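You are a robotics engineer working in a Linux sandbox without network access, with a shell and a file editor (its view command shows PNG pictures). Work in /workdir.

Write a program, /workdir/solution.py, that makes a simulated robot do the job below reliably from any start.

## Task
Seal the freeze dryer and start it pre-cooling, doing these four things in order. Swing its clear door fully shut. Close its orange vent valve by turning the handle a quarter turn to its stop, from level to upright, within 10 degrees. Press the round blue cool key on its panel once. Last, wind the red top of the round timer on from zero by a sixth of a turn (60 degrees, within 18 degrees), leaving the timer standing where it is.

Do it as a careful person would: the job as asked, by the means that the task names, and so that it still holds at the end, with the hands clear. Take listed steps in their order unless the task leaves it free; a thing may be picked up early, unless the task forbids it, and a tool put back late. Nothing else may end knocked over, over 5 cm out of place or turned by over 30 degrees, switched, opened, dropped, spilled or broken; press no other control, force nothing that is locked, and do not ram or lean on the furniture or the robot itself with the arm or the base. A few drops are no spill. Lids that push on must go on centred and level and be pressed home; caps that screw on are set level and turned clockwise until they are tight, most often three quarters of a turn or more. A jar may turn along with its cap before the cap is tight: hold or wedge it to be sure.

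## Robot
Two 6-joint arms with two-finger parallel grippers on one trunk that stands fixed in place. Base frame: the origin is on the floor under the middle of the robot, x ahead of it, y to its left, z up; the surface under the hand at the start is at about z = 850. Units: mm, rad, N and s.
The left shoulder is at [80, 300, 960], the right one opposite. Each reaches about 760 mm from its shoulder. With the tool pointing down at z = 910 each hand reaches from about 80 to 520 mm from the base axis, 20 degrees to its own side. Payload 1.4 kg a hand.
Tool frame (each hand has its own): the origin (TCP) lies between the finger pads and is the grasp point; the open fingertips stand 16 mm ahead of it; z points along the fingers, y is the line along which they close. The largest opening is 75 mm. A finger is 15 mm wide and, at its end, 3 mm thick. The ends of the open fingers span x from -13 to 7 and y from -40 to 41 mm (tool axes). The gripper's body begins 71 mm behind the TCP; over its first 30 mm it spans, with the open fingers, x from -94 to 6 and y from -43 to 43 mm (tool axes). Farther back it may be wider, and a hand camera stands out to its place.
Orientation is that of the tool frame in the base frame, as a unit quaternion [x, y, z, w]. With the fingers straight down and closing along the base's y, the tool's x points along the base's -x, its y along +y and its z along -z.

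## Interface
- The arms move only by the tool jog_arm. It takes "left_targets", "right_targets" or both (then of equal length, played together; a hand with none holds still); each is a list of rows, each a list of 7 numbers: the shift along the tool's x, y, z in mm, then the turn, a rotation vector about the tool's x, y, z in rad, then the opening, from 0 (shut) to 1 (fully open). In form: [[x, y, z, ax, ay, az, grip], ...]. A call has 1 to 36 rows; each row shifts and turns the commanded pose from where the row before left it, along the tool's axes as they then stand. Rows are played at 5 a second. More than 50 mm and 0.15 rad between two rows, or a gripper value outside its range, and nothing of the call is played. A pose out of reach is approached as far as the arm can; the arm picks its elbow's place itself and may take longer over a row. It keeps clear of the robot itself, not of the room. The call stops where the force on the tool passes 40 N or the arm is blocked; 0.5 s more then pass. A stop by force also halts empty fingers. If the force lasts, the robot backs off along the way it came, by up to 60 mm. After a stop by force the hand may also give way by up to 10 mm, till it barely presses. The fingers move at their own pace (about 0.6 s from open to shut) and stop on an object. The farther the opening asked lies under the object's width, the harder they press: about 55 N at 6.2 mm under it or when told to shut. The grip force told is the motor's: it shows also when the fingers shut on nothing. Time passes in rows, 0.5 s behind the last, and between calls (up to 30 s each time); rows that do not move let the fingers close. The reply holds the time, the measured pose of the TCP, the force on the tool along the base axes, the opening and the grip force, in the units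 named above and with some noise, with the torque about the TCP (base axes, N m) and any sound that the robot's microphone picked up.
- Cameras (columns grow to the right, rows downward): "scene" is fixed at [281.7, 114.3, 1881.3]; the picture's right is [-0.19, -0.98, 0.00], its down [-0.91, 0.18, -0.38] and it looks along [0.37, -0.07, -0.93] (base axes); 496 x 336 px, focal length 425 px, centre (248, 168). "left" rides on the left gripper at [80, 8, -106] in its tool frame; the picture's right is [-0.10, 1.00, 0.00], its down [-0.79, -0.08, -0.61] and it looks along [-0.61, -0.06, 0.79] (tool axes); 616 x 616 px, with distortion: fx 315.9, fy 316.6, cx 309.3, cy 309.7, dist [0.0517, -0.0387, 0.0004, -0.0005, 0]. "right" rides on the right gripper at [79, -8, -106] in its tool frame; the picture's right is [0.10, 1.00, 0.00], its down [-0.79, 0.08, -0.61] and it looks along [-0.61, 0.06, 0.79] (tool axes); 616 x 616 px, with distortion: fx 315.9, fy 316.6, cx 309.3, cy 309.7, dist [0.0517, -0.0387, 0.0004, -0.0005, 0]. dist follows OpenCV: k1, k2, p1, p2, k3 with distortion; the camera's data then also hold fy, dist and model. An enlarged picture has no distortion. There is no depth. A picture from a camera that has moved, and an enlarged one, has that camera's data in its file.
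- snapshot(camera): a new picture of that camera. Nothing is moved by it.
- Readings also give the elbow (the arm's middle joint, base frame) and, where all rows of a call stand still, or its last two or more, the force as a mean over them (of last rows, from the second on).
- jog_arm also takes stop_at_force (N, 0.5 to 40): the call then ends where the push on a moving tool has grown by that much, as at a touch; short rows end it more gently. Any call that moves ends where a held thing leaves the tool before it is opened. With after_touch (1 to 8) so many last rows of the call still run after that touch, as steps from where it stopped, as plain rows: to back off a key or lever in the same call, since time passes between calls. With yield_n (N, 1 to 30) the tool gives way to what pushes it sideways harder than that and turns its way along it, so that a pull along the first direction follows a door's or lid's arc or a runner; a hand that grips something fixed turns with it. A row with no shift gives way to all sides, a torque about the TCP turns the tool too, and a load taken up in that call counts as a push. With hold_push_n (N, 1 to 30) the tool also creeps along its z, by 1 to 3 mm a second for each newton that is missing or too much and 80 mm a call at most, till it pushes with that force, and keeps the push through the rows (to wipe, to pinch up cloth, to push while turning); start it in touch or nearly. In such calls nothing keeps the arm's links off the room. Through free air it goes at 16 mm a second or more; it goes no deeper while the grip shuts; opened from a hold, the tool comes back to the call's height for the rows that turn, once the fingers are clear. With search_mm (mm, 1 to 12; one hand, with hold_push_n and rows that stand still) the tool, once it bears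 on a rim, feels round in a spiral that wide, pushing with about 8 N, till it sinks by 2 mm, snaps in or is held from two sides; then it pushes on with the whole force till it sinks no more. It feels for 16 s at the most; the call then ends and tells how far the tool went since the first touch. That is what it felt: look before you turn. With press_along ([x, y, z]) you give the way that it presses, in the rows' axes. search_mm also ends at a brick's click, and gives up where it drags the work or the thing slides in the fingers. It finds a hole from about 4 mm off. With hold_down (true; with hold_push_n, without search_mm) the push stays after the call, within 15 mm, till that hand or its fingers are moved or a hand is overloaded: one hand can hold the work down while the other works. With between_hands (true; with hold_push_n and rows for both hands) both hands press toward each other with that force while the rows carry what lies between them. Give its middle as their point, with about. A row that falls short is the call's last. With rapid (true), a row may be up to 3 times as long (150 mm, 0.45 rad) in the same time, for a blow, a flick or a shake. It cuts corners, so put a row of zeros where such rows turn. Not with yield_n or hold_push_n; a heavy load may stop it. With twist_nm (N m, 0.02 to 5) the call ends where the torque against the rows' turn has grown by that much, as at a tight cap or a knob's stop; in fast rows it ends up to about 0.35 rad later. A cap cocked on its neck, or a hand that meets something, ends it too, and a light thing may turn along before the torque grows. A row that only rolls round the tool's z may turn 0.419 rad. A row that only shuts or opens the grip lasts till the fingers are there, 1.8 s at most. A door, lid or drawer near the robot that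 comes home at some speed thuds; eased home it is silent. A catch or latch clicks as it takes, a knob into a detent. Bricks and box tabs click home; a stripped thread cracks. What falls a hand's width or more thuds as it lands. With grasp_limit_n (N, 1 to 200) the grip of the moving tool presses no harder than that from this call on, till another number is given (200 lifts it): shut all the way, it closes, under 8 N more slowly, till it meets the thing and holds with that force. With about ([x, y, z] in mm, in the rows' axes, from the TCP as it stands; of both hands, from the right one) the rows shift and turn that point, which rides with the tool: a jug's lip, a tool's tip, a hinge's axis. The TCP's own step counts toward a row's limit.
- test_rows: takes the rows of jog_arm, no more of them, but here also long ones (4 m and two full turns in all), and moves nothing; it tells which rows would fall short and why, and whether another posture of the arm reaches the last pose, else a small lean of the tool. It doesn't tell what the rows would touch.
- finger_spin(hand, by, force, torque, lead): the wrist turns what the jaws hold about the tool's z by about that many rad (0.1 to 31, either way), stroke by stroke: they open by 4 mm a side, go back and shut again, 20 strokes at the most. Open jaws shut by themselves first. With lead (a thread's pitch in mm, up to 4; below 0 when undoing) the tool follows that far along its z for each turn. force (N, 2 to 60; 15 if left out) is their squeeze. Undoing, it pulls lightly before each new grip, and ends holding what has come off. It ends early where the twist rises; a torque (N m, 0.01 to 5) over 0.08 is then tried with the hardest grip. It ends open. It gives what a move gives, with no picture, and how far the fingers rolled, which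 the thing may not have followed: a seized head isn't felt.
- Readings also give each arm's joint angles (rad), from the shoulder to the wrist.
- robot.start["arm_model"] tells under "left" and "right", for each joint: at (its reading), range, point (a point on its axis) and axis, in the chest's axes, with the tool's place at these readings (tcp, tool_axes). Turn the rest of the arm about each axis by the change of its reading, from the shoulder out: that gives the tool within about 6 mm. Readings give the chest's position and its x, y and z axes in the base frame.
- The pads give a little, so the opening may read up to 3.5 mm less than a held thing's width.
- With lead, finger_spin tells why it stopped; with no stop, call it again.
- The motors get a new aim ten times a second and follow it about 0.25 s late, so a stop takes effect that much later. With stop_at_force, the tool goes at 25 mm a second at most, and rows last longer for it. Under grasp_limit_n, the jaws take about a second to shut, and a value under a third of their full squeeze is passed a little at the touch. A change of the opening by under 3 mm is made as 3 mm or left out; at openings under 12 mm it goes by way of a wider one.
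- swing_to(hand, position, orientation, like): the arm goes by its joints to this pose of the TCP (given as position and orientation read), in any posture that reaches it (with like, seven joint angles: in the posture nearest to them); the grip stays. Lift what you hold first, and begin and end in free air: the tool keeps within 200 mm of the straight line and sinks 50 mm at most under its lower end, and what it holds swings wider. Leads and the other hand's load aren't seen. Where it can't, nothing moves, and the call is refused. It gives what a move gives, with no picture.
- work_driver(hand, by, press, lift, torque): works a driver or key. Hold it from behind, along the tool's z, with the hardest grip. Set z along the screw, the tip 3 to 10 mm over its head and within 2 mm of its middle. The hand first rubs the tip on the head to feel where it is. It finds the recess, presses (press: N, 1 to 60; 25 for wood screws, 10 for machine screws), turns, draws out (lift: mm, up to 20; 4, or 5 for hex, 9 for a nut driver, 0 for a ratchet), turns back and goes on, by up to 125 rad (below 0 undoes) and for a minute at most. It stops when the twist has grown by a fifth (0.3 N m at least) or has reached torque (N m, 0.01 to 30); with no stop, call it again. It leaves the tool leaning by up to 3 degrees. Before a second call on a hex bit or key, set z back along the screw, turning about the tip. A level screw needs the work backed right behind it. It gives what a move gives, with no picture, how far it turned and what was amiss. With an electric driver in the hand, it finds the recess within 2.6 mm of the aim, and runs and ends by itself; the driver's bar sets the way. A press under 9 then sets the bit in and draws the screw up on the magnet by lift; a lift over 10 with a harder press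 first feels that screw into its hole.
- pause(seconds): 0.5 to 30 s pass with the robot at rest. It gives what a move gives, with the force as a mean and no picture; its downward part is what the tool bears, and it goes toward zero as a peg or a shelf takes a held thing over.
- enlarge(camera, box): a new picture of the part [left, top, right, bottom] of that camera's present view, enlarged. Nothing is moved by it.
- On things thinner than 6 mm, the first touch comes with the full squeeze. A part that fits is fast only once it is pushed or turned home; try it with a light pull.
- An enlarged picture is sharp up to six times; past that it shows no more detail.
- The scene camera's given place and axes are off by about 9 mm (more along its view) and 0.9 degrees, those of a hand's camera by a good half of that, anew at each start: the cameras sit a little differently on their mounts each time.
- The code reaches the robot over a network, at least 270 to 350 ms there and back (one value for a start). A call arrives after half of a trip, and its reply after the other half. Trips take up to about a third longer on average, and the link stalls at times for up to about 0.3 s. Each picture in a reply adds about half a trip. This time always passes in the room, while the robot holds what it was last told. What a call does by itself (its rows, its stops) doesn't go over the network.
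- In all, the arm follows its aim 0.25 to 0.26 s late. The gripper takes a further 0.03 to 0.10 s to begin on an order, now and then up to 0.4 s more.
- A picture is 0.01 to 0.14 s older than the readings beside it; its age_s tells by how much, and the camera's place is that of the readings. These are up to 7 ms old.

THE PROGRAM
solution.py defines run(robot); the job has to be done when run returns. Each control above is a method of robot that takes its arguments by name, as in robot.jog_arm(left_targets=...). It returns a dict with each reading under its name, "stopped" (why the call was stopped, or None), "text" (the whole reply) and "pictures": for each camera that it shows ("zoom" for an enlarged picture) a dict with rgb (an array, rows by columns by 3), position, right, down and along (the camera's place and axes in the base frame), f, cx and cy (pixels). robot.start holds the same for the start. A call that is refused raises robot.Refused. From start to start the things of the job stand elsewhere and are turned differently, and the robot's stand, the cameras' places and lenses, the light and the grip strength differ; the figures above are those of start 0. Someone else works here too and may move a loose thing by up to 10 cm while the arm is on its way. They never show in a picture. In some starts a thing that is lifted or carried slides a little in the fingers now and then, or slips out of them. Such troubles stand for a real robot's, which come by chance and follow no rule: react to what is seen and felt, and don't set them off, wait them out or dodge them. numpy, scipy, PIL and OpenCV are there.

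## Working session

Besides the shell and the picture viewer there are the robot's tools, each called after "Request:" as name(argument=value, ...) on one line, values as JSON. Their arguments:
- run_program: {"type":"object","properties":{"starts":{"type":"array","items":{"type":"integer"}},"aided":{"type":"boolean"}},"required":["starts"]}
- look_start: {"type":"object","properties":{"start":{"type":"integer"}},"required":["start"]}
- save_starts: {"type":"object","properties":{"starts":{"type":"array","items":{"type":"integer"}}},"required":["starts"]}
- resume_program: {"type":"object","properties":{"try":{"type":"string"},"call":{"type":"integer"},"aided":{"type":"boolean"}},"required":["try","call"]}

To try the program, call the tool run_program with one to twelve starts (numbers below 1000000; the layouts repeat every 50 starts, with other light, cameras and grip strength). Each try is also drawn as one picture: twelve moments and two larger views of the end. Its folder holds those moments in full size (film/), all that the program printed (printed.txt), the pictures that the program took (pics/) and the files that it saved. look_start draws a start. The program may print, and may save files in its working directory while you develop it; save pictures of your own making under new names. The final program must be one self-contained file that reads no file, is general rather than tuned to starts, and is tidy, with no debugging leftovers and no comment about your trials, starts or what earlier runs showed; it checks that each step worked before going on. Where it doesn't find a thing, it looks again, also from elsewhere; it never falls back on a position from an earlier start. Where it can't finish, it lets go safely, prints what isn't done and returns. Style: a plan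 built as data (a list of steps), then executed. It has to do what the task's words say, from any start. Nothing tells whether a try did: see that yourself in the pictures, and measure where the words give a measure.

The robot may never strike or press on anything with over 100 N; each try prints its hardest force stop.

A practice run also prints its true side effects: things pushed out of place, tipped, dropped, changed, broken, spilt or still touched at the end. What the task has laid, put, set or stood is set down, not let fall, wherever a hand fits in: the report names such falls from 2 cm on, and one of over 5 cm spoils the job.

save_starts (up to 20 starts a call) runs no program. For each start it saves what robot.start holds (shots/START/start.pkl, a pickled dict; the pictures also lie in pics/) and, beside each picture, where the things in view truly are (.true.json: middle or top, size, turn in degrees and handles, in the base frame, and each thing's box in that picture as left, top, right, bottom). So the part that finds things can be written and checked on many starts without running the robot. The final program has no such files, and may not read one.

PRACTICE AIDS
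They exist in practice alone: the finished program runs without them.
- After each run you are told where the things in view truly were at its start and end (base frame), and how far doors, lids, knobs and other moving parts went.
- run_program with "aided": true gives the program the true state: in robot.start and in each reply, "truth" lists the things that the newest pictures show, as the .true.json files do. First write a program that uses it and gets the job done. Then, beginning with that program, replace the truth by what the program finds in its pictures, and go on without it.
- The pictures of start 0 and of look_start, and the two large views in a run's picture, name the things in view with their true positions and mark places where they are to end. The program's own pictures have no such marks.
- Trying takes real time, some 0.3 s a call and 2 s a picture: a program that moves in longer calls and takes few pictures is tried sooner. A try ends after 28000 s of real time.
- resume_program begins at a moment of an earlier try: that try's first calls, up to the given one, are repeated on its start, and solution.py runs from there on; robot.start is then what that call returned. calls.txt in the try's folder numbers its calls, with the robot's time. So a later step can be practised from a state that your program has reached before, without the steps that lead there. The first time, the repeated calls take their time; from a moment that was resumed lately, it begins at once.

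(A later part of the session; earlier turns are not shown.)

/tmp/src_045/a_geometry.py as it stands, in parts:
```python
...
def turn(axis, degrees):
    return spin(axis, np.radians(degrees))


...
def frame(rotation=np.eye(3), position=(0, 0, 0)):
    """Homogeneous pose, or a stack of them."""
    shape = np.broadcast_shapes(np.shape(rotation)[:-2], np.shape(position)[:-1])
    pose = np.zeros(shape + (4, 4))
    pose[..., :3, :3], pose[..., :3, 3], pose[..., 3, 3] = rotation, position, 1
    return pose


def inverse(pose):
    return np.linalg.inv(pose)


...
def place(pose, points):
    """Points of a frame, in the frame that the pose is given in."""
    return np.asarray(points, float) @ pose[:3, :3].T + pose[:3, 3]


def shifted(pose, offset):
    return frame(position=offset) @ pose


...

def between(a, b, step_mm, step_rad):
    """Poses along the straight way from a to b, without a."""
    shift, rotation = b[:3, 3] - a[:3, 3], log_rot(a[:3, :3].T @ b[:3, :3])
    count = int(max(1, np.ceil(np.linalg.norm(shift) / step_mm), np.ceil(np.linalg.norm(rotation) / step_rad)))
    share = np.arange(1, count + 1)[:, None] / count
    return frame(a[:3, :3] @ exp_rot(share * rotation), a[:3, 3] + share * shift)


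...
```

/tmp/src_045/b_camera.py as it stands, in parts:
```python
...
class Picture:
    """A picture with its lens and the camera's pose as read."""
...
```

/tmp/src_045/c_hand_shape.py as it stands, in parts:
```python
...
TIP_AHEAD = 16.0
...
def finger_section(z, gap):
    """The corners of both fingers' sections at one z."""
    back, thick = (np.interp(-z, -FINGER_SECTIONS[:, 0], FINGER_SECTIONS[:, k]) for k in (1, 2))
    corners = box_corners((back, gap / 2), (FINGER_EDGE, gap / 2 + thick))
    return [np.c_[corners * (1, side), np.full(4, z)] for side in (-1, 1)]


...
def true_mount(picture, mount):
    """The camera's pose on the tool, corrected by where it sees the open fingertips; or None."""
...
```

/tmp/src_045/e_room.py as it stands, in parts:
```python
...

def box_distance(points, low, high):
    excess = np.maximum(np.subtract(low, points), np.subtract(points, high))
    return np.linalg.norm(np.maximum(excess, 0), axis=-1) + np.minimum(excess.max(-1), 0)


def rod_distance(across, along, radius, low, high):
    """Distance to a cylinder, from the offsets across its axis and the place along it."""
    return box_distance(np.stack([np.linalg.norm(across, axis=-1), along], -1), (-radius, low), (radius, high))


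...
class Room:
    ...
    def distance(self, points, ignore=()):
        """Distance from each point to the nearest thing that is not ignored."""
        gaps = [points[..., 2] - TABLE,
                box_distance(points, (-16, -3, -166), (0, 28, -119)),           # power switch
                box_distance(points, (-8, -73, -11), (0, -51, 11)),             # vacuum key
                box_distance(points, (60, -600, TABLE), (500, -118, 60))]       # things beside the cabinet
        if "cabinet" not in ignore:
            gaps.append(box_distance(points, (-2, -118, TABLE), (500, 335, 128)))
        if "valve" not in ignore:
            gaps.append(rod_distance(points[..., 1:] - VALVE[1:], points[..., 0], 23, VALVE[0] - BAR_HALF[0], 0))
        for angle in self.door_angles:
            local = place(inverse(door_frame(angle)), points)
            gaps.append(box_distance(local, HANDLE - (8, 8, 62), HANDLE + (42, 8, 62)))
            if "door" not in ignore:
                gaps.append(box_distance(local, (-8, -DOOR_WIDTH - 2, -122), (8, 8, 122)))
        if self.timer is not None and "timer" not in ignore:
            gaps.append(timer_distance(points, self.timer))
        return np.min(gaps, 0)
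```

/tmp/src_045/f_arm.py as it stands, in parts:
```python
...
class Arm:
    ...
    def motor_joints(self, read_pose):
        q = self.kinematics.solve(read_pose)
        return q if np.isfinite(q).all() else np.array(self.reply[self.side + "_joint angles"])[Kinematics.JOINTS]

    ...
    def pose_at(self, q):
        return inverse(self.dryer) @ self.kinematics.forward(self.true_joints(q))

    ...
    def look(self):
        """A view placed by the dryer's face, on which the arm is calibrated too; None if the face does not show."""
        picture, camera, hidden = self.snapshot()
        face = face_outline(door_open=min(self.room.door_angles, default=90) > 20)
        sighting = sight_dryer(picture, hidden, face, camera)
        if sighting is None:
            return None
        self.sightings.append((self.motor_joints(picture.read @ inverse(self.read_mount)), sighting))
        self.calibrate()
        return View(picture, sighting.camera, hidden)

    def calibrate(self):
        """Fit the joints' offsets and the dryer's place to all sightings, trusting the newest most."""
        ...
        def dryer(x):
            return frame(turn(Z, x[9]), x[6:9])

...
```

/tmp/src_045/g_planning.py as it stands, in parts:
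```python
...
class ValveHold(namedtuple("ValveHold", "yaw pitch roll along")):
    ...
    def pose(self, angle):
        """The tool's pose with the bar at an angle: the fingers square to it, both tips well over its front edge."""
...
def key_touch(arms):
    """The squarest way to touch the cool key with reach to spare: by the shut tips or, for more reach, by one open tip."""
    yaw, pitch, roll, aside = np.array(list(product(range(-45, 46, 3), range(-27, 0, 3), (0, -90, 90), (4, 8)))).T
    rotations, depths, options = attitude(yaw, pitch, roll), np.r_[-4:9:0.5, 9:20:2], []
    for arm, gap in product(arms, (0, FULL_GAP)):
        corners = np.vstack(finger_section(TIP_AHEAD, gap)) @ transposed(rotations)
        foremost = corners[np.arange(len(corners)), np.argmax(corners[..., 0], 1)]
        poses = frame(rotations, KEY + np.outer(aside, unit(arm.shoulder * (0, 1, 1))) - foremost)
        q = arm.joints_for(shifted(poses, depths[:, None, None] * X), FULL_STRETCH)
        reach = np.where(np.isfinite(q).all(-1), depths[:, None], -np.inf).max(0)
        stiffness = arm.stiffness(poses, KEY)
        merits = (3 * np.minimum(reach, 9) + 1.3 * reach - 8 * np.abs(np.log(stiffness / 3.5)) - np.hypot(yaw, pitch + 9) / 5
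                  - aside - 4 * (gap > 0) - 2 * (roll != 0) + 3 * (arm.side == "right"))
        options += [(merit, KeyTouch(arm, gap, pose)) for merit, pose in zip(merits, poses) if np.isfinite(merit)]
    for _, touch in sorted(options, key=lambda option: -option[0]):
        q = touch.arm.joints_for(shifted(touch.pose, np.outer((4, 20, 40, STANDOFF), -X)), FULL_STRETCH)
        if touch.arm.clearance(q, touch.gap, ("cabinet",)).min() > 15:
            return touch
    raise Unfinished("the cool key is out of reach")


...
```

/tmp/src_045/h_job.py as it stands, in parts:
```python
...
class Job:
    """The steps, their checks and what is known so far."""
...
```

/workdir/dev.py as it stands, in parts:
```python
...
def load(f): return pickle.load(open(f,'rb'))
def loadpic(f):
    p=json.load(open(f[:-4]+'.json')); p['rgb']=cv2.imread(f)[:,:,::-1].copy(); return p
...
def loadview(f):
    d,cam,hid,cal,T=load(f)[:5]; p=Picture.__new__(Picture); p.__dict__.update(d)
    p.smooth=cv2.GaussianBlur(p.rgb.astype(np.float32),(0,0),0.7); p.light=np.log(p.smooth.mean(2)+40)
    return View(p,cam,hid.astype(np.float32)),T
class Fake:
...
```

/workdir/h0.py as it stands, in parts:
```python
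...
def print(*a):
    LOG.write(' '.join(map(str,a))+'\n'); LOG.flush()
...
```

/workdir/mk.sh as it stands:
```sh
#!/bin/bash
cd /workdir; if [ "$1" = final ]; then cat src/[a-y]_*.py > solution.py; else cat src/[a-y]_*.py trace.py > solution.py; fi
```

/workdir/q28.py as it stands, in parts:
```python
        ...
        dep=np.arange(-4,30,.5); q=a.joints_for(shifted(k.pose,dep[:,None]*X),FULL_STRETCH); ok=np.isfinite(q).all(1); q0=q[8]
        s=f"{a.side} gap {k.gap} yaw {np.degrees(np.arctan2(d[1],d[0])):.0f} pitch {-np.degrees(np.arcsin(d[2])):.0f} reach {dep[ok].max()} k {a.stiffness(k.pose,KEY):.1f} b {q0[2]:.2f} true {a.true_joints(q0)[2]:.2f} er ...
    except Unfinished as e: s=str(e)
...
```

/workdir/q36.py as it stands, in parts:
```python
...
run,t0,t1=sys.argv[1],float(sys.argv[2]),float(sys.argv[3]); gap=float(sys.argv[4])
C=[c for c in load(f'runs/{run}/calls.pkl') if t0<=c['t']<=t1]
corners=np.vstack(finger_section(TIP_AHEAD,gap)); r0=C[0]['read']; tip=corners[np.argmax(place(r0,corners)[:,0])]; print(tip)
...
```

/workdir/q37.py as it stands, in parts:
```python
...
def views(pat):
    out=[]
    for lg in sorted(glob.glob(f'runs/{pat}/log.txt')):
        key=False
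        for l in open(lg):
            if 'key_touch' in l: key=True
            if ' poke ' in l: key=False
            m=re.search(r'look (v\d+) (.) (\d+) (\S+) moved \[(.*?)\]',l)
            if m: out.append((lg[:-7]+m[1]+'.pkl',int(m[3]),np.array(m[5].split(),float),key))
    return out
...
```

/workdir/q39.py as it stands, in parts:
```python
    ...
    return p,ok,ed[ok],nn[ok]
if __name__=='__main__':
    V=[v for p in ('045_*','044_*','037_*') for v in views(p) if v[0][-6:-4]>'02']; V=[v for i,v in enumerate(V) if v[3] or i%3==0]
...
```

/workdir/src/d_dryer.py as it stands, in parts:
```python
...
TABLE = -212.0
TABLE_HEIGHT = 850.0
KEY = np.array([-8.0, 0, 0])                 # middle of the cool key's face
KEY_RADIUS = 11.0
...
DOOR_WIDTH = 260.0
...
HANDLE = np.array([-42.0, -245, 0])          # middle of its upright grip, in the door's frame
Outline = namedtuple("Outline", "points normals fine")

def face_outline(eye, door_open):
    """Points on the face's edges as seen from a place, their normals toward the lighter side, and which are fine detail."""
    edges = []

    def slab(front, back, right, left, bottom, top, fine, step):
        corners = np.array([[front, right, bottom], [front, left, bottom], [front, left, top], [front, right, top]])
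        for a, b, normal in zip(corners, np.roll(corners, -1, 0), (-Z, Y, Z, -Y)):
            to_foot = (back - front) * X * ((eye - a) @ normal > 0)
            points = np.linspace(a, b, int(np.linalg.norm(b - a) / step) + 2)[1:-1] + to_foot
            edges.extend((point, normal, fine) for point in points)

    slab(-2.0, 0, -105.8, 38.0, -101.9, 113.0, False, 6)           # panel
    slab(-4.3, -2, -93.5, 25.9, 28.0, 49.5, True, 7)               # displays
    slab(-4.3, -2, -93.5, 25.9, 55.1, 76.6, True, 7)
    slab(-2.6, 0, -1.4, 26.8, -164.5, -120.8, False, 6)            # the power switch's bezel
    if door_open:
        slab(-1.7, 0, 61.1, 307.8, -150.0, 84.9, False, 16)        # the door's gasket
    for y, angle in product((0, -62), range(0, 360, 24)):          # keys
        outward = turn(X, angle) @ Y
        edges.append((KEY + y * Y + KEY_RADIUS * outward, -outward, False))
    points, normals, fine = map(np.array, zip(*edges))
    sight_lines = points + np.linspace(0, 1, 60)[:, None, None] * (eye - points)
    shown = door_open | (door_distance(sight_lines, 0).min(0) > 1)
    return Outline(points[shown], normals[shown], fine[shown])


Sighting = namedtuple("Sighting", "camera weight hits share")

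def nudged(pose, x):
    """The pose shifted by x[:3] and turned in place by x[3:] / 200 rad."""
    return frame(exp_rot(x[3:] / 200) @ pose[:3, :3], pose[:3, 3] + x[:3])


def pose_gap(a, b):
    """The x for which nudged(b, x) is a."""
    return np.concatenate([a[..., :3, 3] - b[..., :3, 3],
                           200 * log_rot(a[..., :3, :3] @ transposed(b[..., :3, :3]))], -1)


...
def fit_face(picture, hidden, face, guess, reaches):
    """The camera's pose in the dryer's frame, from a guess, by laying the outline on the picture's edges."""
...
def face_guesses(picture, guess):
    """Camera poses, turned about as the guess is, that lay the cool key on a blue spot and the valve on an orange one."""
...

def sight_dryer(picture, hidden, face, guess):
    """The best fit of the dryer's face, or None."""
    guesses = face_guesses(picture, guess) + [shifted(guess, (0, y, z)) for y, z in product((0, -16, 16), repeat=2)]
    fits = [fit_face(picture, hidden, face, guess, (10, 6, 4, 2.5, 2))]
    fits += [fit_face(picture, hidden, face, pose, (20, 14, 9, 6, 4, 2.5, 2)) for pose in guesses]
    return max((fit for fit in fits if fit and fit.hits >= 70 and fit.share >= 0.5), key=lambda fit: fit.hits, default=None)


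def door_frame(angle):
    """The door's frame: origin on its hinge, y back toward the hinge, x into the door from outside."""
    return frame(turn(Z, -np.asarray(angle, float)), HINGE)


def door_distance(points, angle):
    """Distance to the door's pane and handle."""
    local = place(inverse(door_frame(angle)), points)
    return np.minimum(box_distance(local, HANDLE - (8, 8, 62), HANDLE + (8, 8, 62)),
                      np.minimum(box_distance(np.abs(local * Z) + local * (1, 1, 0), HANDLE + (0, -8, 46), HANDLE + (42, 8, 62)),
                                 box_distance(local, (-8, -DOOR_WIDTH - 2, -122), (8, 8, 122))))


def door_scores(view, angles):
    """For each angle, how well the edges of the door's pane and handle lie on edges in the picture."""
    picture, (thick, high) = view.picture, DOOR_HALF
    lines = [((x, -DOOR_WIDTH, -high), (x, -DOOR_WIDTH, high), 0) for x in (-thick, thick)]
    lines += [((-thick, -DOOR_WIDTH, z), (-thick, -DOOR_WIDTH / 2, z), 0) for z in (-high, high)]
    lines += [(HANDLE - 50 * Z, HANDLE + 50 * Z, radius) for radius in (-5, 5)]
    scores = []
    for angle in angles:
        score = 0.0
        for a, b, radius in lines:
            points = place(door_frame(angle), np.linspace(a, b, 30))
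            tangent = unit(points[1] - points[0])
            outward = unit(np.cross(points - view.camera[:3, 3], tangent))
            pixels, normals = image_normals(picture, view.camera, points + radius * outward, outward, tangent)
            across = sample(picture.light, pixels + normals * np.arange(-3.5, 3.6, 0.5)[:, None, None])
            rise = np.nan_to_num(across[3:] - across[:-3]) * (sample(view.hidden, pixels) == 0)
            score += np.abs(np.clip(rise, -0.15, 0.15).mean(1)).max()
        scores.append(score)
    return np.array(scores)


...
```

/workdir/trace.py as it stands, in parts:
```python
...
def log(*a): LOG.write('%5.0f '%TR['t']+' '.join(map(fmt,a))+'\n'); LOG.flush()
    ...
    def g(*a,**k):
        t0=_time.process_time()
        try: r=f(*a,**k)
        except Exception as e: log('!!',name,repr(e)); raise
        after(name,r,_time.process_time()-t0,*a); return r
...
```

```bash
cd /workdir; cat > q40.py <<'E'
# offline recalibration with variants of the face model; depth of the fingertip when it bears on the key
exec(open('dev.py').read())
import re
from multiprocessing import Pool
def outline(M):
    def face(eye, door_open):
        edges=[]
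        def slab(front, back, right, left, bottom, top, fine, step):
            corners = np.array([[front, right, bottom], [front, left, bottom], [front, left, top], [front, right, top]])
            for a, b, normal in zip(corners, np.roll(corners, -1, 0), (-Z, Y, Z, -Y)):
                points = np.linspace(a, b, int(np.linalg.norm(b - a) / step) + 2)[1:-1] + (back - front) * X * ((eye - a) @ normal > 0)
                edges.extend((point, normal, fine) for point in points)
        for r in M[:4]: slab(*r)
        if door_open: slab(-1.7,-1.7, 61.1, 307.8, -150.0, 84.9, False, 16)
        for y, angle in product((0, M[4]), range(0, 360, 24)):
            o = turn(X, angle) @ Y; edges.append((KEY + y * Y + KEY_RADIUS * o, -o, False))
        points, normals, fine = map(np.array, zip(*edges))
        sl = points + np.linspace(0, 1, 60)[:, None, None] * (eye - points)
        shown = door_open | (door_distance(sl, 0).min(0) > 1)
        return Outline(points[shown], normals[shown], fine[shown])
    return face
OLD=[(-2,-2,-105.8,38,-101.9,113,False,6),(-4.3,-4.3,-93.5,25.9,28,49.5,True,7),(-4.3,-4.3,-93.5,25.9,55.1,76.6,True,7),(-2.6,-2.6,-1.4,26.8,-164.5,-120.8,False,6),-62]
NEW=[(-3,1,-106.1,37.9,-101.9,113,False,6),(-4.3,-4.3,-94.2,25.9,28.1,49.8,True,7),(-4.3,-4.3,-94.2,25.9,55.3,76.9,True,7),(-4.5,-0.7,-0.6,25.9,-164.7,-122,False,6),-62.5]
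def job(d,M):
    n=int(d.split('start')[1].split('_')[0]); j=Job(Fake(n%50)); seen={}; face=outline(M); hits=[]
    C=load(d+'/calls.pkl'); L=open(d+'/log.txt').read().split('\n')
    ip=[i for i,l in enumerate(L) if ' poke ' in l][0]; side='left' if ' l [' in L[ip] or 'left' in L[ip] else 'right'; tp=float(L[ip].split()[0])
    a=j.left if side=='left' else j.right
    for l in L[:ip]:
        m=re.search(r'look (v\d+) '+side[0],l)
        if not m or 'NONE' in l: continue
        rec=load(d+'/'+m[1]+'.pkl'); v,T=loadview(d+'/'+m[1]+'.pkl')
        if not a.sightings:
            a.read_mount=inverse(a.dryer@rec[6])@v.picture.read; a.found_mount=true_mount(v.picture,a.read_mount); g=v.camera
        q=a.motor_joints(v.picture.read@inverse(a.read_mount))
        if a.sightings: g=a.pose_at(q)@a.mount
        s=sight_dryer(v.picture,v.hidden,face(g[:3,3],m[1]<='v02'),g)
        if s: a.sightings.append((q,s)); a.calibrate(); hits.append(s.hits); last=pose_gap(s.camera,g); lq=pose_gap(s.camera,a.pose_at(q)@a.mount)
    tk=[float(l.split()[0]) for l in L[:ip] if 'settle' in l][-1]
    c=[c for c in C if c['side']==side and c['t']>tk+0.6 and 'click' in c['text']]
    if not c: return None
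    c=c[0]; corners=place(a.pose_at(c['q']),np.vstack(finger_section(TIP_AHEAD,0 if c['gap']<30 else 75))); tip=corners[np.argmax(corners[:,0])]
    return side[0],round(c['gap']),round(c['F'][0]),tip-KEY,hits[-3:],np.linalg.norm(last).round(1),np.linalg.norm(lq).round(1)
def one(d):
    try: return d,[job(d,M) for M in VAR]
    except Exception as e: return d,[repr(e)]
VAR=[OLD,NEW]
if __name__=='__main__':
    ds=[d for p in sys.argv[1:] for d in sorted(glob.glob('runs/'+p))]
    R=Pool(os.cpu_count()).map(one,ds,1); np.set_printoptions(precision=1)
    for d,r in R: print(d[5:],*[(x if isinstance(x,str) or x is None else ' '.join(map(str,x[(3 if i else 0):]))) for i,x in enumerate(r)],sep=' | ')
    for i in range(len(VAR)):
        x=np.array([[r[i][3][0],r[i][5],r[i][6]] for d,r in R if len(r)==len(VAR) and r[i]]); print(x.mean(0),x.std(0))
E
nproc; time python3 q40.py '045_*' '037_*'
```

```text
2
045_start21 | l 0 -22 [ 3.3  4.2 -4.3] [159, 134, 108] 3.0 2.3 | [ 2.7  4.5 -4.8] [162, 143, 122] 2.5 1.8
045_start54 | r 0 -24 [ 8.6  0.2 -1.4] [142, 119, 95] 2.2 1.9 | [ 6.9 -0.5 -2.1] [156, 127, 104] 1.1 0.9
045_start55 | l 0 -22 [19.3 -5.7 11.3] [146, 125, 106] 1.8 1.3 | [18.5 -5.8 10.8] [151, 126, 114] 1.5 1.2
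045_start62 | r 74 -28 [-3.1 -4.5 -6.1] [166, 148, 118] 6.3 4.3 | [-4.2 -4.7 -6. ] [187, 166, 135] 7.2 4.8
045_start63 | None | None
045_start65 | r 0 -24 [ 2.9 -4.  -2.5] [147, 105, 90] 2.7 2.4 | [ 1.4 -4.6 -3. ] [159, 121, 102] 3.5 2.9
045_start67 | r 74 -14 [ 2.  -6.6 -4.7] [166, 157, 142] 2.7 1.9 | [ 0.5 -6.5 -4.7] [182, 163, 156] 3.8 2.5
045_start70 | r 0 -28 [-4.8 -6.  -5.5] [165, 132, 117] 4.8 3.4 | [-5.9 -5.7 -5.7] [194, 166, 151] 6.2 4.4
045_start71 | l 0 -21 [ 3.4  2.6 -2. ] [164, 130, 109] 3.6 3.3 | [ 2.6  2.6 -2.5] [167, 141, 118] 1.8 1.6
045_start78 | l 75 -10 [ 1.1 13.  -4.9] [203, 156, 95] 6.8 4.9 | [ 0.8 12.3 -5.2] [171, 111, 73] 3.8 2.6
037_start0 | IndexError('list index out of range')
037_start20 | r 0 -10 [10.1  1.9  8.2] [134, 103, 87] 5.0 3.1 | [8.6 1.3 7.6] [136, 105, 92] 5.1 3.4
037_start21 | l 0 -26 [ 3.   3.1 -4.2] [161, 132, 104] 2.0 1.8 | [ 2.2  3.2 -4.8] [173, 139, 121] 1.7 1.2
037_start22 | r 0 -19 [-5.5 -0.7 -4.6] [151, 116, 98] 5.4 4.2 | [-6.9 -1.2 -5.1] [152, 117, 102] 6.2 4.8
037_start23 | r 0 -26 [ 2.5 -4.  -2.9] [193, 140, 101] 3.2 2.3 | [ 1.  -4.7 -3.4] [195, 137, 105] 3.3 2.0
037_start24 | r 0 -18 [  0.1  -6.1 -10. ] [151, 126, 117] 5.9 4.9 | [ -1.4  -6.8 -10.8] [154, 132, 120] 7.1 6.0
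037_start25 | r 0 -13 [-0.5 -6.4 -6.4] [141, 100, 86] 2.7 2.2 | [-1.7 -6.8 -6.9] [145, 111, 95] 3.7 2.6
037_start26 | r 0 -21 [ 4.  -3.8 -2.6] [158, 121, 97] 1.9 1.8 | [ 2.4 -4.6 -3.5] [165, 131, 110] 2.3 1.9
037_start27 | r 0 -24 [ 2.5 -2.3 -3.4] [158, 126, 108] 2.1 1.7 | [ 0.9 -3.  -4.4] [160, 133, 115] 3.0 2.5
037_start28 | l 0 -16 [-1.7  7.8 -9. ] [140, 121, 106] 1.9 1.0 | [-2.   8.  -9.6] [152, 125, 107] 1.6 0.9
037_start29 | r 0 -16 [ 2.5 -4.9 -1.1] [172, 136, 119] 1.7 1.2 | [ 1.2 -4.9 -1.3] [199, 171, 155] 3.5 2.7
[2.6 3.5 2.6] [5.5 1.6 1.2]
[1.5 3.6 2.7] [5.4 1.9 1.4]
real	2m21.323s
user	4m30.447s
sys	0m0.679s
```

```bash
cd /workdir; ls runs/045_start55 | head -50 | tr '\n' ' '; ls runs/045_start55/pics | head -8; cat runs/045_start55/pics/000_left.json | head -c 600
```

```text
calls.pkl calls.txt film film.png log.txt pics printed.txt solution.py v01.pkl v02.pkl v03.pkl v04.pkl v05.pkl v06.pkl v07.pkl v08.pkl v09.pkl v10.pkl v11.pkl v12.pkl v13.pkl v14.pkl v15.pkl 000_left.json
000_left.png
000_right.json
000_right.png
000_scene.json
000_scene.png
005_left.json
005_left.png
{"position": [318.7, 307.3, 991.0], "right": [0.105, 0.9945, -0.0028], "down": [0.7827, -0.0809, 0.6172], "along": [0.6136, -0.0671, -0.7868], "f": 315.9, "cx": 309.3, "cy": 309.7, "fy": 316.6, "dist": [0.0517, -0.0387, 0.0004, -0.0005, 0], "model": "radial", "age_s": 0.032}
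```

```bash
cd /workdir; python3 - <<'E'
s=open('q40.py').read()
s=s.replace("a.found_mount=true_mount(v.picture,a.read_mount); g=v.camera","a.found_mount=true_mount(Picture(loadpic(d+f'/pics/000_{side}.png')),a.read_mount); g=v.camera; m2=true_mount(v.picture,a.read_mount); dm=None if m2 is None or a.found_mount is None else pose_gap(m2,a.found_mount)")
s=s.replace("np.linalg.norm(lq).round(1)","np.linalg.norm(lq).round(1),dm")
open('q40.py','w').write(s)
E
time python3 q40.py '045_*' '037_start2*'
```

```text
045_start21 | l 0 -22 [ 3.5  4.2 -4.3] [160, 132, 108] 3.7 2.9 [ 0.   0.   0.2  0.1  0.  -0.2] | [ 2.9  4.5 -4.8] [162, 142, 121] 2.3 1.8 [ 0.   0.   0.2  0.1  0.  -0.2]
045_start54 | r 0 -24 [ 3.1 -2.7 -2. ] [143, 117, 95] 1.9 1.5 [ 0.6 -1.2 -4.5  4.9 -0.7 -7.6] | [ 1.5 -3.5 -2.8] [154, 127, 102] 3.4 2.7 [ 0.6 -1.2 -4.5  4.9 -0.7 -7.6]
045_start55 | l 0 -22 [ 2.9  4.2 -2.1] [145, 127, 108] 3.5 2.3 [ 10.9   5.9 -18.9  -3.8  -0.8   3.3] | [ 2.1  4.3 -2.7] [152, 128, 112] 3.3 2.2 [ 10.9   5.9 -18.9  -3.8  -0.8   3.3]
045_start62 | r 74 -28 [ 1.3 -4.5 -3.8] [167, 149, 117] 5.3 3.6 None | [ 0.  -4.6 -3.6] [185, 167, 135] 4.8 3.1 None
045_start63 | None | None
045_start65 | r 0 -24 [ 3.2 -3.9 -2.4] [152, 102, 91] 2.7 2.3 [-0.1  0.   0.2 -0.1  0.   0.2] | [ 1.7 -4.5 -3. ] [154, 121, 101] 3.4 2.8 [-0.1  0.   0.2 -0.1  0.   0.2]
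045_start67 | r 74 -14 [ 1.5 -6.6 -4.5] [165, 155, 142] 2.9 2.0 [ 0.1  0.1 -0.4 -0.5 -0.1  0.8] | [-0.1 -6.5 -4.6] [182, 164, 154] 4.2 2.9 [ 0.1  0.1 -0.4 -0.5 -0.1  0.8]
045_start70 | r 0 -28 [ 2.7 -4.1  0.6] [168, 130, 115] 1.8 1.3 None | [ 1.7 -3.8  0.5] [195, 165, 151] 2.9 2.1 None
045_start71 | l 0 -21 [ 3.4  2.7 -2. ] [164, 135, 109] 3.5 3.2 [ 0.   0.1 -0.  -0.2  0.   0.2] | [ 2.7  2.7 -2.6] [168, 141, 117] 1.9 1.6 [ 0.   0.1 -0.  -0.2  0.   0.2]
045_start78 | l 75 -10 [-0.9  4.9 -3.6] [203, 155, 98] 5.1 3.2 None | [-1.   5.7 -3.9] [170, 109, 72] 4.9 4.3 None
037_start20 | r 0 -10 [ 1.  -4.6 -1.1] [136, 104, 89] 1.9 1.4 [  9.7  -3.7 -12.6  -3.6   0.1   7.6] | [-0.4 -5.3 -1.7] [137, 104, 93] 2.6 2.3 [  9.7  -3.7 -12.6  -3.6   0.1   7.6]
037_start21 | l 0 -26 [ 3.3  3.1 -4.4] [161, 133, 108] 2.2 1.9 [ 0.2  0.   0.2  0.5  0.1 -0.8] | [ 2.5  3.2 -5. ] [174, 140, 121] 1.8 1.3 [ 0.2  0.   0.2  0.5  0.1 -0.8]
037_start22 | r 0 -19 [ 2.4 -2.6 -1.3] [152, 115, 96] 2.6 2.2 None | [ 0.9 -3.2 -1.9] [151, 116, 104] 3.1 2.5 None
037_start23 | r 0 -26 [ 2.8 -3.8 -2.7] [194, 137, 101] 3.4 2.5 [-0.1 -0.   0.2 -0.3 -0.   0.6] | [ 1.3 -4.6 -3.2] [194, 136, 101] 3.2 1.9 [-0.1 -0.   0.2 -0.3 -0.   0.6]
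037_start24 | r 0 -18 [ 2.  -2.7 -3.2] [151, 124, 113] 3.6 3.3 None | [ 0.5 -3.5 -4. ] [155, 130, 122] 4.6 4.0 None
037_start25 | r 0 -13 [-0.1 -6.4 -6.3] [141, 102, 85] 2.6 2.1 [-0.1  0.   0.4 -0.1  0.   0.2] | [-1.3 -6.7 -6.8] [146, 111, 94] 3.4 2.4 [-0.1  0.   0.4 -0.1  0.   0.2]
037_start26 | r 0 -21 [ 4.2 -3.8 -2.7] [161, 123, 97] 2.1 2.0 [-0.  -0.   0.1 -0.1  0.   0.2] | [ 2.5 -4.6 -3.6] [163, 131, 111] 2.3 1.9 [-0.  -0.   0.1 -0.1  0.   0.2]
037_start27 | r 0 -24 [ 3.  -4.2 -2.9] [158, 121, 109] 1.9 1.7 None | [ 1.5 -4.9 -3.9] [159, 131, 119] 2.2 1.9 None
037_start28 | l 0 -16 [ 1.3  4.7 -5.1] [146, 122, 110] 1.7 1.1 None | [ 0.9  4.9 -5.6] [153, 128, 108] 1.5 0.9 None
037_start29 | r 0 -16 [ 2.6 -4.9 -1.1] [175, 134, 117] 1.8 1.2 [ 0.  -0.1  0.1  0.   0.   0. ] | [ 1.3 -4.9 -1.3] [199, 168, 154] 3.5 2.7 [ 0.  -0.1  0.1  0.   0.   0. ]
[2.3 2.9 2.2] [1.3 1.  0.7]
[1.1 3.1 2.4] [1.2 1.  0.8]
real	2m22.111s
user	4m31.845s
sys	0m0.843s
```

```bash
cd /workdir; cat > q41.py <<'E'
exec(open('q40.py').read().split("def job")[0])
v,T=loadview('runs/045_start62/v11.pkl'); g=nudged(v.camera,-np.array([-3.2,0.7,1.4,-0.6,3.7,1.3])); rng=np.random.default_rng(0)
for M in (OLD,NEW):
    face=outline(M)(g[:3,3],False); out=[]
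    for i in range(25):
        s=fit_face(v.picture,v.hidden,face,nudged(g,rng.normal(0,2,6)*(i>0)),(10,6,4,2.5,2)); out.append((s.hits,tuple(pose_gap(s.camera,g).round(1))))
    print(out[0]); [print('  ',h,np.array(x)) for h,x in sorted(out)[::-1][:25:4]]
E
python3 q41.py
cat > q42.py <<'E'
exec(open('dev.py').read())
from multiprocessing import Pool
def one(a):
    d,side=a
    try: rec=[load(d+'/v01.pkl'),load(d+'/v02.pkl')][side=='right']
    except Exception: return
    if len(rec)<7 or rec[5]!=side: return
    rm=inverse(frame(position=(TABLE_HEIGHT - TABLE) * Z)@rec[6])@rec[0]['read']; p=Picture(loadpic(d+f'/pics/000_{side}.png'))
    m=true_mount(p,rm); return d,side,None if m is None else pose_gap(m,rm)
if __name__=='__main__':
    ds={d.split('_')[1]:d for d in sorted(glob.glob('runs/0[34]*'))}
    R=[r for r in Pool(2).map(one,[(d,s) for d in ds.values() for s in('left','right')]) if r]
    A=np.array([r[2] for r in R if r[2] is not None]); print(len(R),len(A),A.mean(0),A.std(0),np.abs(A).max(0))
    for r in R:
        if r[2] is None or (np.abs(r[2]-A.mean(0))>2.7*A.std(0)).any(): print(r)
E
python3 q42.py
```

```text
(116, (np.float64(-3.2), np.float64(0.7), np.float64(1.4), np.float64(-0.6), np.float64(3.7), np.float64(1.3)))
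   143 [ 0.7 -0.2 -1.6 -0.4 -1.6  0.6]
   139 [ 0.7 -0.2 -1.6 -0.3 -1.6  0.7]
   136 [-0.8 -0.2  0.1  0.3  0.6  1.2]
   116 [-3.2  0.7  1.4 -0.6  3.7  1.3]
   114 [-3.2  0.7  1.4 -0.6  3.7  1.3]
   112 [-3.3  0.5  1.5 -0.4  3.7  1.5]
   108 [-3.2  0.6  1.5 -0.4  3.7  1.4]
(131, (np.float64(-3.7), np.float64(1.6), np.float64(1.4), np.float64(0.4), np.float64(3.2), np.float64(0.8)))
   158 [-0.9  1.7 -0.7  0.  -0.2 -0.2]
   156 [-0.9  1.7 -0.7  0.  -0.2 -0.2]
   155 [-0.8  1.7 -0.8  0.  -0.3 -0.2]
   153 [-0.9  1.6 -0.8  0.  -0.3 -0.2]
   133 [-3.7  1.7  1.6  0.5  3.3  0.8]
   132 [-3.7  1.6  1.7  0.6  3.3  0.8]
   129 [-3.7  1.7  1.4  0.4  3.1  0.8]
66 66 [-1.22  0.3  -0.49 -0.09 -0.4  -0.07] [4.51 2.57 5.07 0.8  0.83 1.04] [10.56  5.92 14.48  2.18  2.1   2.66]
('runs/037_start23', 'right', array([-10.56,  -2.62,  14.48,   1.55,  -0.02,  -0.13]))
```

```bash
cd /workdir; cp /tmp/src_045/d_dryer.py src/d_dryer.py; python3 - <<'E'
p='src/d_dryer.py'; s=open(p).read()
old=s[s.index("def face_outline"):s.index("Sighting = namedtuple")]
new='''def face_outline(eye, door_open):
    """Points on the face's edges that show from a place, their normals toward the lighter side, and which are fine detail."""
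    edges = []

    def rectangle(x, right, left, bottom, top, fine, step):
        corners = np.array([[x, right, bottom], [x, left, bottom], [x, left, top], [x, right, top]])
        for a, b, normal in zip(corners, np.roll(corners, -1, 0), (-Z, Y, Z, -Y)):
            edges.extend((point, normal, fine) for point in np.linspace(a, b, int(np.linalg.norm(b - a) / step) + 2)[1:-1])

    rectangle(-2.0, -105.8, 38.0, -101.9, 113.0, False, 6)         # panel
    rectangle(-4.3, -93.5, 25.9, 28.0, 49.5, True, 7)              # displays
    rectangle(-4.3, -93.5, 25.9, 55.1, 76.6, True, 7)
    rectangle(-2.6, -1.4, 26.8, -164.5, -120.8, False, 6)          # the power switch's bezel
    if door_open:
        rectangle(-1.7, 61.1, 307.8, -150.0, 84.9, False, 16)      # the door's gasket
    for y, angle in product((0, -62), range(0, 360, 24)):          # keys
        outward = turn(X, angle) @ Y
        edges.append((KEY + y * Y + KEY_RADIUS * outward, -outward, False))
    points, normals, fine = map(np.array, zip(*edges))
    shown = door_open | (door_distance(np.linspace(points, eye, 60), 0).min(0) > 1)
    return Outline(points[shown], normals[shown], fine[shown])


'''
s=s.replace(old,new)
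s=s.replace('''def door_scores(''','''def door_distance(points, angle):
    """Distance to the door's pane, its grip and the grip's two posts."""
    local = place(inverse(door_frame(angle)), points)
    local[..., 2] = np.abs(local[..., 2])
    return np.min([box_distance(local, (-8, -DOOR_WIDTH - 2, -122), (8, 8, 122)),
                   box_distance(local, HANDLE - (8, 8, 62), HANDLE + (8, 8, 62)),
                   box_distance(local, HANDLE + (0, -8, 46), HANDLE + (42, 8, 62))], 0)


def door_scores(''')
old=s[s.index("def sight_dryer"):s.index("def door_frame")]
new='''def sight_dryer(picture, hidden, face, guess):
    """The best fit of the dryer's face, or None."""
    def best(fits):
        return max((fit for fit in fits if fit and fit.share >= 0.5), key=lambda fit: fit.hits, default=None)

    guesses = face_guesses(picture, guess) + [shifted(guess, (0, y, z)) for y, z in product((0, -16, 16), repeat=2)]
    rough = best([fit_face(picture, hidden, face, guess, (10, 6, 4, 2.5, 2)),
                  *(fit_face(picture, hidden, face, pose, (20, 14, 9, 6, 4, 2.5, 2)) for pose in guesses)])
    if rough is None:
        return None
    loosest = np.linalg.svd(rough.weight)[2][-2:]       # the ways in which a fit slips most easily
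    guesses = [nudged(rough.camera, step * way) for way, step in product(loosest, (-9, -6, -3, 3, 6, 9))]
    fit = best([rough, *(fit_face(picture, hidden, face, pose, (5, 3, 2)) for pose in guesses)])
    return fit if fit.hits >= 70 else None


'''
s=s.replace(old,new); open(p,'w').write(s)
p='src/e_room.py'; s=open(p).read()
old=s[s.index("        for angle in self.door_angles:"):s.index("        if self.timer is not None and")]
s=s.replace(old,"        gaps += [door_distance(points, angle) for angle in self.door_angles]\n")
old=s[s.index("def box_distance"):s.index("def rod_distance")]
s=s.replace(old,''); open(p,'w').write(s)
p='src/a_geometry.py'; s=open(p).read()
s=s.replace("def between(a, b",old+"def between(a, b"); open(p,'w').write(s)
p='src/f_arm.py'; s=open(p).read()
s=s.replace("face_outline(door_open=min(","face_outline(camera[:3, 3], door_open=min("); open(p,'w').write(s)
E
time python3 q37.py '045_*' | sed 's/np.float64//g'
```

```text
other 67 none 0 hits 197.0597014925373 191.6865671641791 share 0.893720342014827
key 32 none 1 hits 137.46875 139.0625 share 0.7958756050504364
045_start21/v09 161 [ 1.6  0.2 -0.9  0.6  0.   1.8] (162, (0.89)) [ 1.7  0.3 -0.9  0.6 -0.1  1.7]
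045_start21/v10 135 [-1.6 -4.  -0.2 -0.4 -0.1  0.2] (136, (0.83)) [-1.6 -4.  -0.1 -0.4 -0.   0.2]
045_start21/v11 108 [-0.8 -2.2 -0.5  0.1 -0.1  2. ] (112, (0.77)) [-1.3 -2.8 -0.4  0.1  0.   2.8]
045_start54/v10 146 [ 1.1 -2.7 -1.2 -0.2  0.1  1.1] (150, (0.82)) [ 1.1 -2.7 -1.2 -0.2  0.1  1.1]
045_start54/v11 120 [-0.4  2.5 -1.1  0.1 -0.1  1.2] (122, (0.76)) [-0.4  2.2 -1.2  0.  -0.2  1.5]
045_start54/v12 96 [ 0.7  0.9 -1.3 -0.5 -0.2  0.7] (97, (0.69)) [ 0.7  0.8 -1.4 -0.5 -0.3  0.8]
045_start55/v08 145 [ 2.  -1.6 -1.5  1.1 -0.1  3.2] (150, (0.81)) [ 1.8 -1.9 -1.4  1.1  0.   3.5]
045_start55/v09 129 [-1.8 -5.5 -0.9 -0.2 -0.1  1.7] (131, (0.78)) [-1.9 -5.6 -0.9 -0.2 -0.1  1.8]
045_start55/v10 107 [-0.3 -2.6 -0.7  0.  -0.2  1.1] (109, (0.74)) [-0.2 -2.5 -0.7  0.  -0.2  1. ]
045_start62/v09 165 [-0.4 -4.9 -0.4 -1.1 -0.5  1.2] (166, (0.8)) [-0.5 -5.3 -0.7 -1.  -0.8  1.5]
045_start62/v10 148 [-2.1  1.   0.6  0.7  0.5  1.9] (150, (0.79)) [-2.1  1.1  0.7  0.7  0.6  1.8]
045_start62/v11 117 [-3.2  0.7  1.4 -0.6  3.7  1.3] (119, (0.66)) [-3.2  0.6  1.4 -0.6  3.7  1.3]
045_start62/v14 166 [ 0.  -4.9 -0.6 -0.2 -1.4  1.6] (166, (0.8)) [ 0.  -4.8 -0.3 -0.1 -1.2  1.5]
045_start62/v15 147 [-1.1  0.8 -0.7 -0.6 -0.3  0.9] (151, (0.79)) [-1.1  0.8 -0.7 -0.6 -0.3  0.9]
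045_start62/v16 140 [-0.5 -0.5  0.4  0.7  0.4  1.1] (143, (0.81)) [-0.6 -0.5  0.4  0.7  0.4  1.1]
045_start63/v18 174 [ 0.9 -1.6  0.5 -0.1  1.3 -0.6] (181, (0.87)) [ 0.9 -1.7  0.5 -0.1  1.3 -0.5]
045_start63/v19 155 [-1.   3.2  1.5  1.1  2.2  0. ] (159, (0.85)) [-0.9  3.3  1.5  1.1  2.2 -0.1]
045_start63/v20 134 [ 0.6  1.6  1.   0.5  1.7 -0.2] (137, (0.8)) [ 0.6  1.7  1.   0.4  1.7 -0.3]
045_start65/v14 150 [ 0.7 -0.1 -1.8 -0.1  0.   1.4] (149, (0.82)) [ 0.7 -0.1 -1.8 -0.1 -0.   1.4]
045_start65/v15 104 [-0.4  2.2 -1.5 -0.4 -0.4  1.8] (110, (0.71)) [-0.4  2.1 -1.5 -0.4 -0.5  1.9]
045_start65/v16 93 [ 0.5  1.3 -1.5 -0.9 -0.8  1.3] (94, (0.68)) [ 0.2  0.  -1.  -0.8 -0.5  2.9]
045_start67/v09 166 [ 1.2  1.5  0.4 -0.7  1.2  1.1] (167, (0.84)) [ 1.2  1.5  0.4 -0.7  1.2  1.1]
045_start67/v10 154 [-1.3  3.5  0.7  0.2  1.5  1.2] (155, (0.85)) [-1.2  3.6  0.7  0.2  1.6  1.1]
045_start67/v11 141 [ 1.2  2.1 -0.9 -0.5 -0.2  0.4] (146, (0.84)) [ 0.6  2.2 -0.2 -0.3  0.8  0.5]
045_start70/v10 165 [ 0.3 -1.3  1.4 -0.2 -1.4  1.4] (166, (0.78)) [ 0.4 -1.3  1.1 -0.2 -1.6  1.4]
045_start70/v11 131 [-1.6  3.8  0.5  0.   0.5  0.1] (135, (0.75)) [-2.5  2.1 -0.7  0.1 -0.8  2.3]
045_start70/v12 115 [ 0.1  1.5 -0.1 -0.5 -0.   0.1] (120, (0.7)) [ 0.2  1.7 -0.1 -0.4  0.  -0.1]
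045_start71/v09 164 [0.4 1.4 1.  0.6 0.8 2.1] (164, (0.91)) [0.4 1.5 1.  0.6 0.8 2. ]
045_start71/v10 130 [-2.2 -3.6  0.3 -0.2  1.   0.9] (134, (0.86)) [-2.2 -3.6  0.3 -0.2  1.   0.9]
045_start71/v11 104 [-1.9 -2.5 -0.  -0.1  0.6  2.6] (112, (0.84)) [-2.  -2.6  0.  -0.1  0.6  2.8]
045_start78/v11 159 [ 4.  -1.7  1.   1.2  1.7  0.8] (156, (0.82)) [ 5.5  0.7  1.7  1.4  2.4 -1. ]
045_start78/v12 130 [ 1.5 -0.8  2.4  1.6  1.5 -2.8] (101, (0.79)) [ 1.6 -2.1  2.   0.3  2.6 -2.9]
045_start78/v13 119 [ 6.3  6.4  4.5  3.2  2.6 -6.3] None None
real	1m5.462s
user	2m4.335s
sys	0m0.455s
```

```bash
cd /workdir; cat > q41.py <<'E'
exec(open('dev.py').read())
v,T=loadview('runs/045_start62/v11.pkl'); face=face_outline(v.camera[:3,3],False); print(v.camera[:3,3],loadview('runs/045_start78/v13.pkl')[0].camera[:3,3])
r=fit_face(v.picture,v.hidden,face,v.camera,(2,)); u,s,vt=np.linalg.svd(r.weight); print(1/s,vt[-3:])
for way in vt[-3:]:
  for reaches in ((5,3,2),(8,5,3,2),(3,2)):
    print([ (f:=fit_face(v.picture,v.hidden,face,nudged(v.camera,st*way),reaches)) and f.hits for st in (-9,-6,-3,3,6,9)])
E
python3 q41.py
```

```text
[-150.68   79.96    2.76] [-93.63 150.63   8.23]
[0.65 0.7  0.82 0.88 2.03 2.23] [[ 0.7  -0.63 -0.13  0.25 -0.19  0.  ]
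 [ 0.1  -0.1   0.76  0.3   0.55  0.05]
 [ 0.46  0.52  0.04  0.03 -0.01 -0.72]]
[112, 120, 113, 113, 136, 134]
[110, 115, 118, 107, 119, 115]
[126, 129, 121, 136, 100, 107]
[117, 111, 107, 113, 110, 117]
[112, 120, 118, 112, 115, 115]
[123, 123, 121, 119, 113, 108]
[107, 104, 112, 113, 108, 114]
[111, 111, 110, 113, 113, 105]
[116, 118, 110, 119, 123, 119]
```

```bash
cd /workdir; cat > q41.py <<'E'
exec(open('q37.py').read().split("def one")[0])
def one(a):
    f,hits,moved,key=a; v,T=loadview(f); g=nudged(v.camera,-moved); face=face_outline(g[:3,3],False)
    F=lambda p,r:(s:=fit_face(v.picture,v.hidden,face,p,r)) and (s.hits,s.camera) or (0,p)
    mx=lambda L:max(L,key=lambda t:t[0]); ax=np.vstack([np.eye(6),-np.eye(6)]); rng=np.random.default_rng(0)
    base=F(v.camera,(2,))
    out=[base,F(g,(5,3,2)),mx([F(nudged(g,2*a),(6,4,2.5,2)) for a in ax]),mx([F(nudged(v.camera,3*a),(6,4,2.5,2)) for a in ax]),mx([F(nudged(v.camera,rng.normal(0,2,6)),(10,6,4,2.5,2)) for a in ax])]
    top=mx(out); return f,[max(o[0],base[0]) for o in out],[np.linalg.norm(pose_gap(mx([base,o])[1],top[1])) for o in out],np.linalg.norm(pose_gap(top[1],g)),np.linalg.norm(moved)
if __name__=='__main__':
    V=[v for p in ('045_*','044_*','037_*') for v in views(p) if v[3]]
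    R=Pool(2).map(one,V); print(len(R),np.mean([r[1] for r in R],0),np.mean([r[2] for r in R],0),(np.array([r[2] for r in R])>3).sum(0))
    for r in R:
        if r[2][0]>3: print(r[0][5:],r[1],np.round(r[2],1),'%.1f %.1f'%r[3:])
E
time python3 q41.py
```

```text
80 [130.15 131.76 134.74 134.74 134.43] [0.87 0.52 0.3  0.48 0.45] [5 1 1 3 2]
045_start62/v11.pkl [118, 135, 140, 132, 131] [7.3 0.1 0.  3.2 1.4] 2.5 5.3
045_start78/v11.pkl [139, 147, 155, 154, 154] [3.6 1.  0.  0.2 0.2] 6.7 5.0
045_start78/v12.pkl [91, 98, 102, 101, 100] [8.5 0.5 0.  8.3 8.1] 10.2 4.6
045_start78/v13.pkl [58, 58, 58, 58, 61] [12.9 12.9 12.9 12.9  0. ] 8.4 12.6
044_start62/v07.pkl [123, 133, 142, 140, 138] [7.4 0.8 0.  0.4 3.2] 3.0 5.0
real	1m15.255s
user	2m24.945s
sys	0m0.289s
```

```bash
cd /workdir; python3 - <<'E'
p='src/d_dryer.py'; s=open(p).read()
old=s[s.index("def sight_dryer"):s.index("def door_frame")]
new='''def sight_dryer(picture, hidden, face, guess):
    """The best fit of the dryer's face, from guesses close to the given one and far from it; or None."""
    close = [nudged(guess, step) for step in np.vstack([np.zeros(6), 2 * np.eye(6), -2 * np.eye(6)])]
    far = face_guesses(picture, guess) + [shifted(guess, (0, y, z)) for y, z in product((0, -16, 16), repeat=2)]
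    fits = [fit_face(picture, hidden, face, pose, (6, 4, 2.5, 2)) for pose in close]
    fits += [fit_face(picture, hidden, face, pose, (20, 14, 9, 6, 4, 2.5, 2)) for pose in far]
    return max((fit for fit in fits if fit and fit.hits >= 70 and fit.share >= 0.5), key=lambda fit: fit.hits, default=None)


'''
s=s.replace(old,new); open(p,'w').write(s)
p='src/g_planning.py'; s=open(p).read()
s=s.replace('''        merits = (3 * np.minimum(reach, 9)''','''        behind_handle = np.maximum((poses @ arm.mount)[:, 1, 3] - 60, 0)
        merits = (3 * np.minimum(reach, 9)''')
s=s.replace('''+ 3 * (arm.side == "right"))''','''+ 3 * (arm.side == "right") - behind_handle / 6)''')
open(p,'w').write(s)
s=open('q28.py').read()
s=s.replace("""s=f"{a.side} gap""","""s=f"cam {(k.pose@a.mount)[:3,3].round()} {a.side} gap""")
open('q28.py','w').write(s)
E
python3 q28.py 28 12 13 17 20 11 0 21 5 | sed 's/np.float64//g'
```

```text
28 [ 804.   21. 1060.] [ 799.   21. 1063.] cam [-87. 138.   7.] left gap 75.0 yaw -30 pitch -18 reach 8.5 k 17.2 b 0.83 true 0.60 err 0.004 1.8s | ((8.0), (22, 4, -90, 13), 48) 4.8s
12 [ 806.  -22. 1062.] [ 803.  -33. 1062.] cam [-128.   76.    6.] right gap 75.0 yaw -3 pitch -12 reach 11.0 k 11.8 b 0.67 true 0.66 err 0.032 1.1s | ((17.5), (10, 18, -90, 0), 96) 5.0s
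13 [ 806.  -21. 1062.] [ 802.  -31. 1063.] cam [-142.   79.    0.] right gap 75.0 yaw -3 pitch -12 reach 9.0 k 11.6 b 0.62 true 0.66 err 0.017 1.5s | ((4.1), (-2, 18, 0, 0), 32) 5.8s
17 [ 792.  -37. 1062.] [ 803.  -31. 1063.] cam [ -70. -140.   10.] right gap 75.0 yaw 36 pitch -15 reach 7.5 k 25.3 b 0.61 true 0.73 err 0.039 1.7s | ((16.9), (10, 18, 0, 0), 96) 5.5s
20 [ 798.  -26. 1062.] [ 801.  -32. 1062.] cam [-128.   71.    8.] right gap 75.0 yaw -3 pitch -12 reach 13.0 k 10.2 b 0.86 true 0.68 err 0.039 1.4s | ((17.6), (4, 18, 0, 0), 96) 5.1s
11 [ 805.  -23. 1062.] [ 802.  -31. 1061.] cam [-127.   74.   -4.] right gap 75.0 yaw -3 pitch -15 reach 13.5 k 11.1 b 0.87 true 0.69 err 0.020 1.2s | ((17.6), (4, 18, 0, 0), 96) 5.5s
0 [ 795.  -35. 1062.] [ 799.  -32. 1061.] the cool key is out of reach 2.1s | ((-7.0), (22, 4, -90, 0), 32) 4.6s
21 [ 750.   18. 1063.] [ 747.   25. 1062.] cam [-106.   22.  -88.] left gap 0 yaw -9 pitch -9 reach 29.5 k 3.4 b 0.96 true 1.04 err 0.022 8.9s | ((12.5), (4, 18, 0, 0), 96) 5.4s
5 [ 755.   73. 1062.] [ 753.   71. 1063.] cam [-111.   14.  -92.] left gap 0 yaw -6 pitch -12 reach 29.5 k 3.4 b 1.25 true 1.19 err 0.033 5.0s | ((16.9), (10, 18, 0, 0), 96) 5.3s
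```

```bash
cd /workdir; ./mk.sh; python3 -c "import solution"; rm -f log.txt
```

```text
(no output)
```

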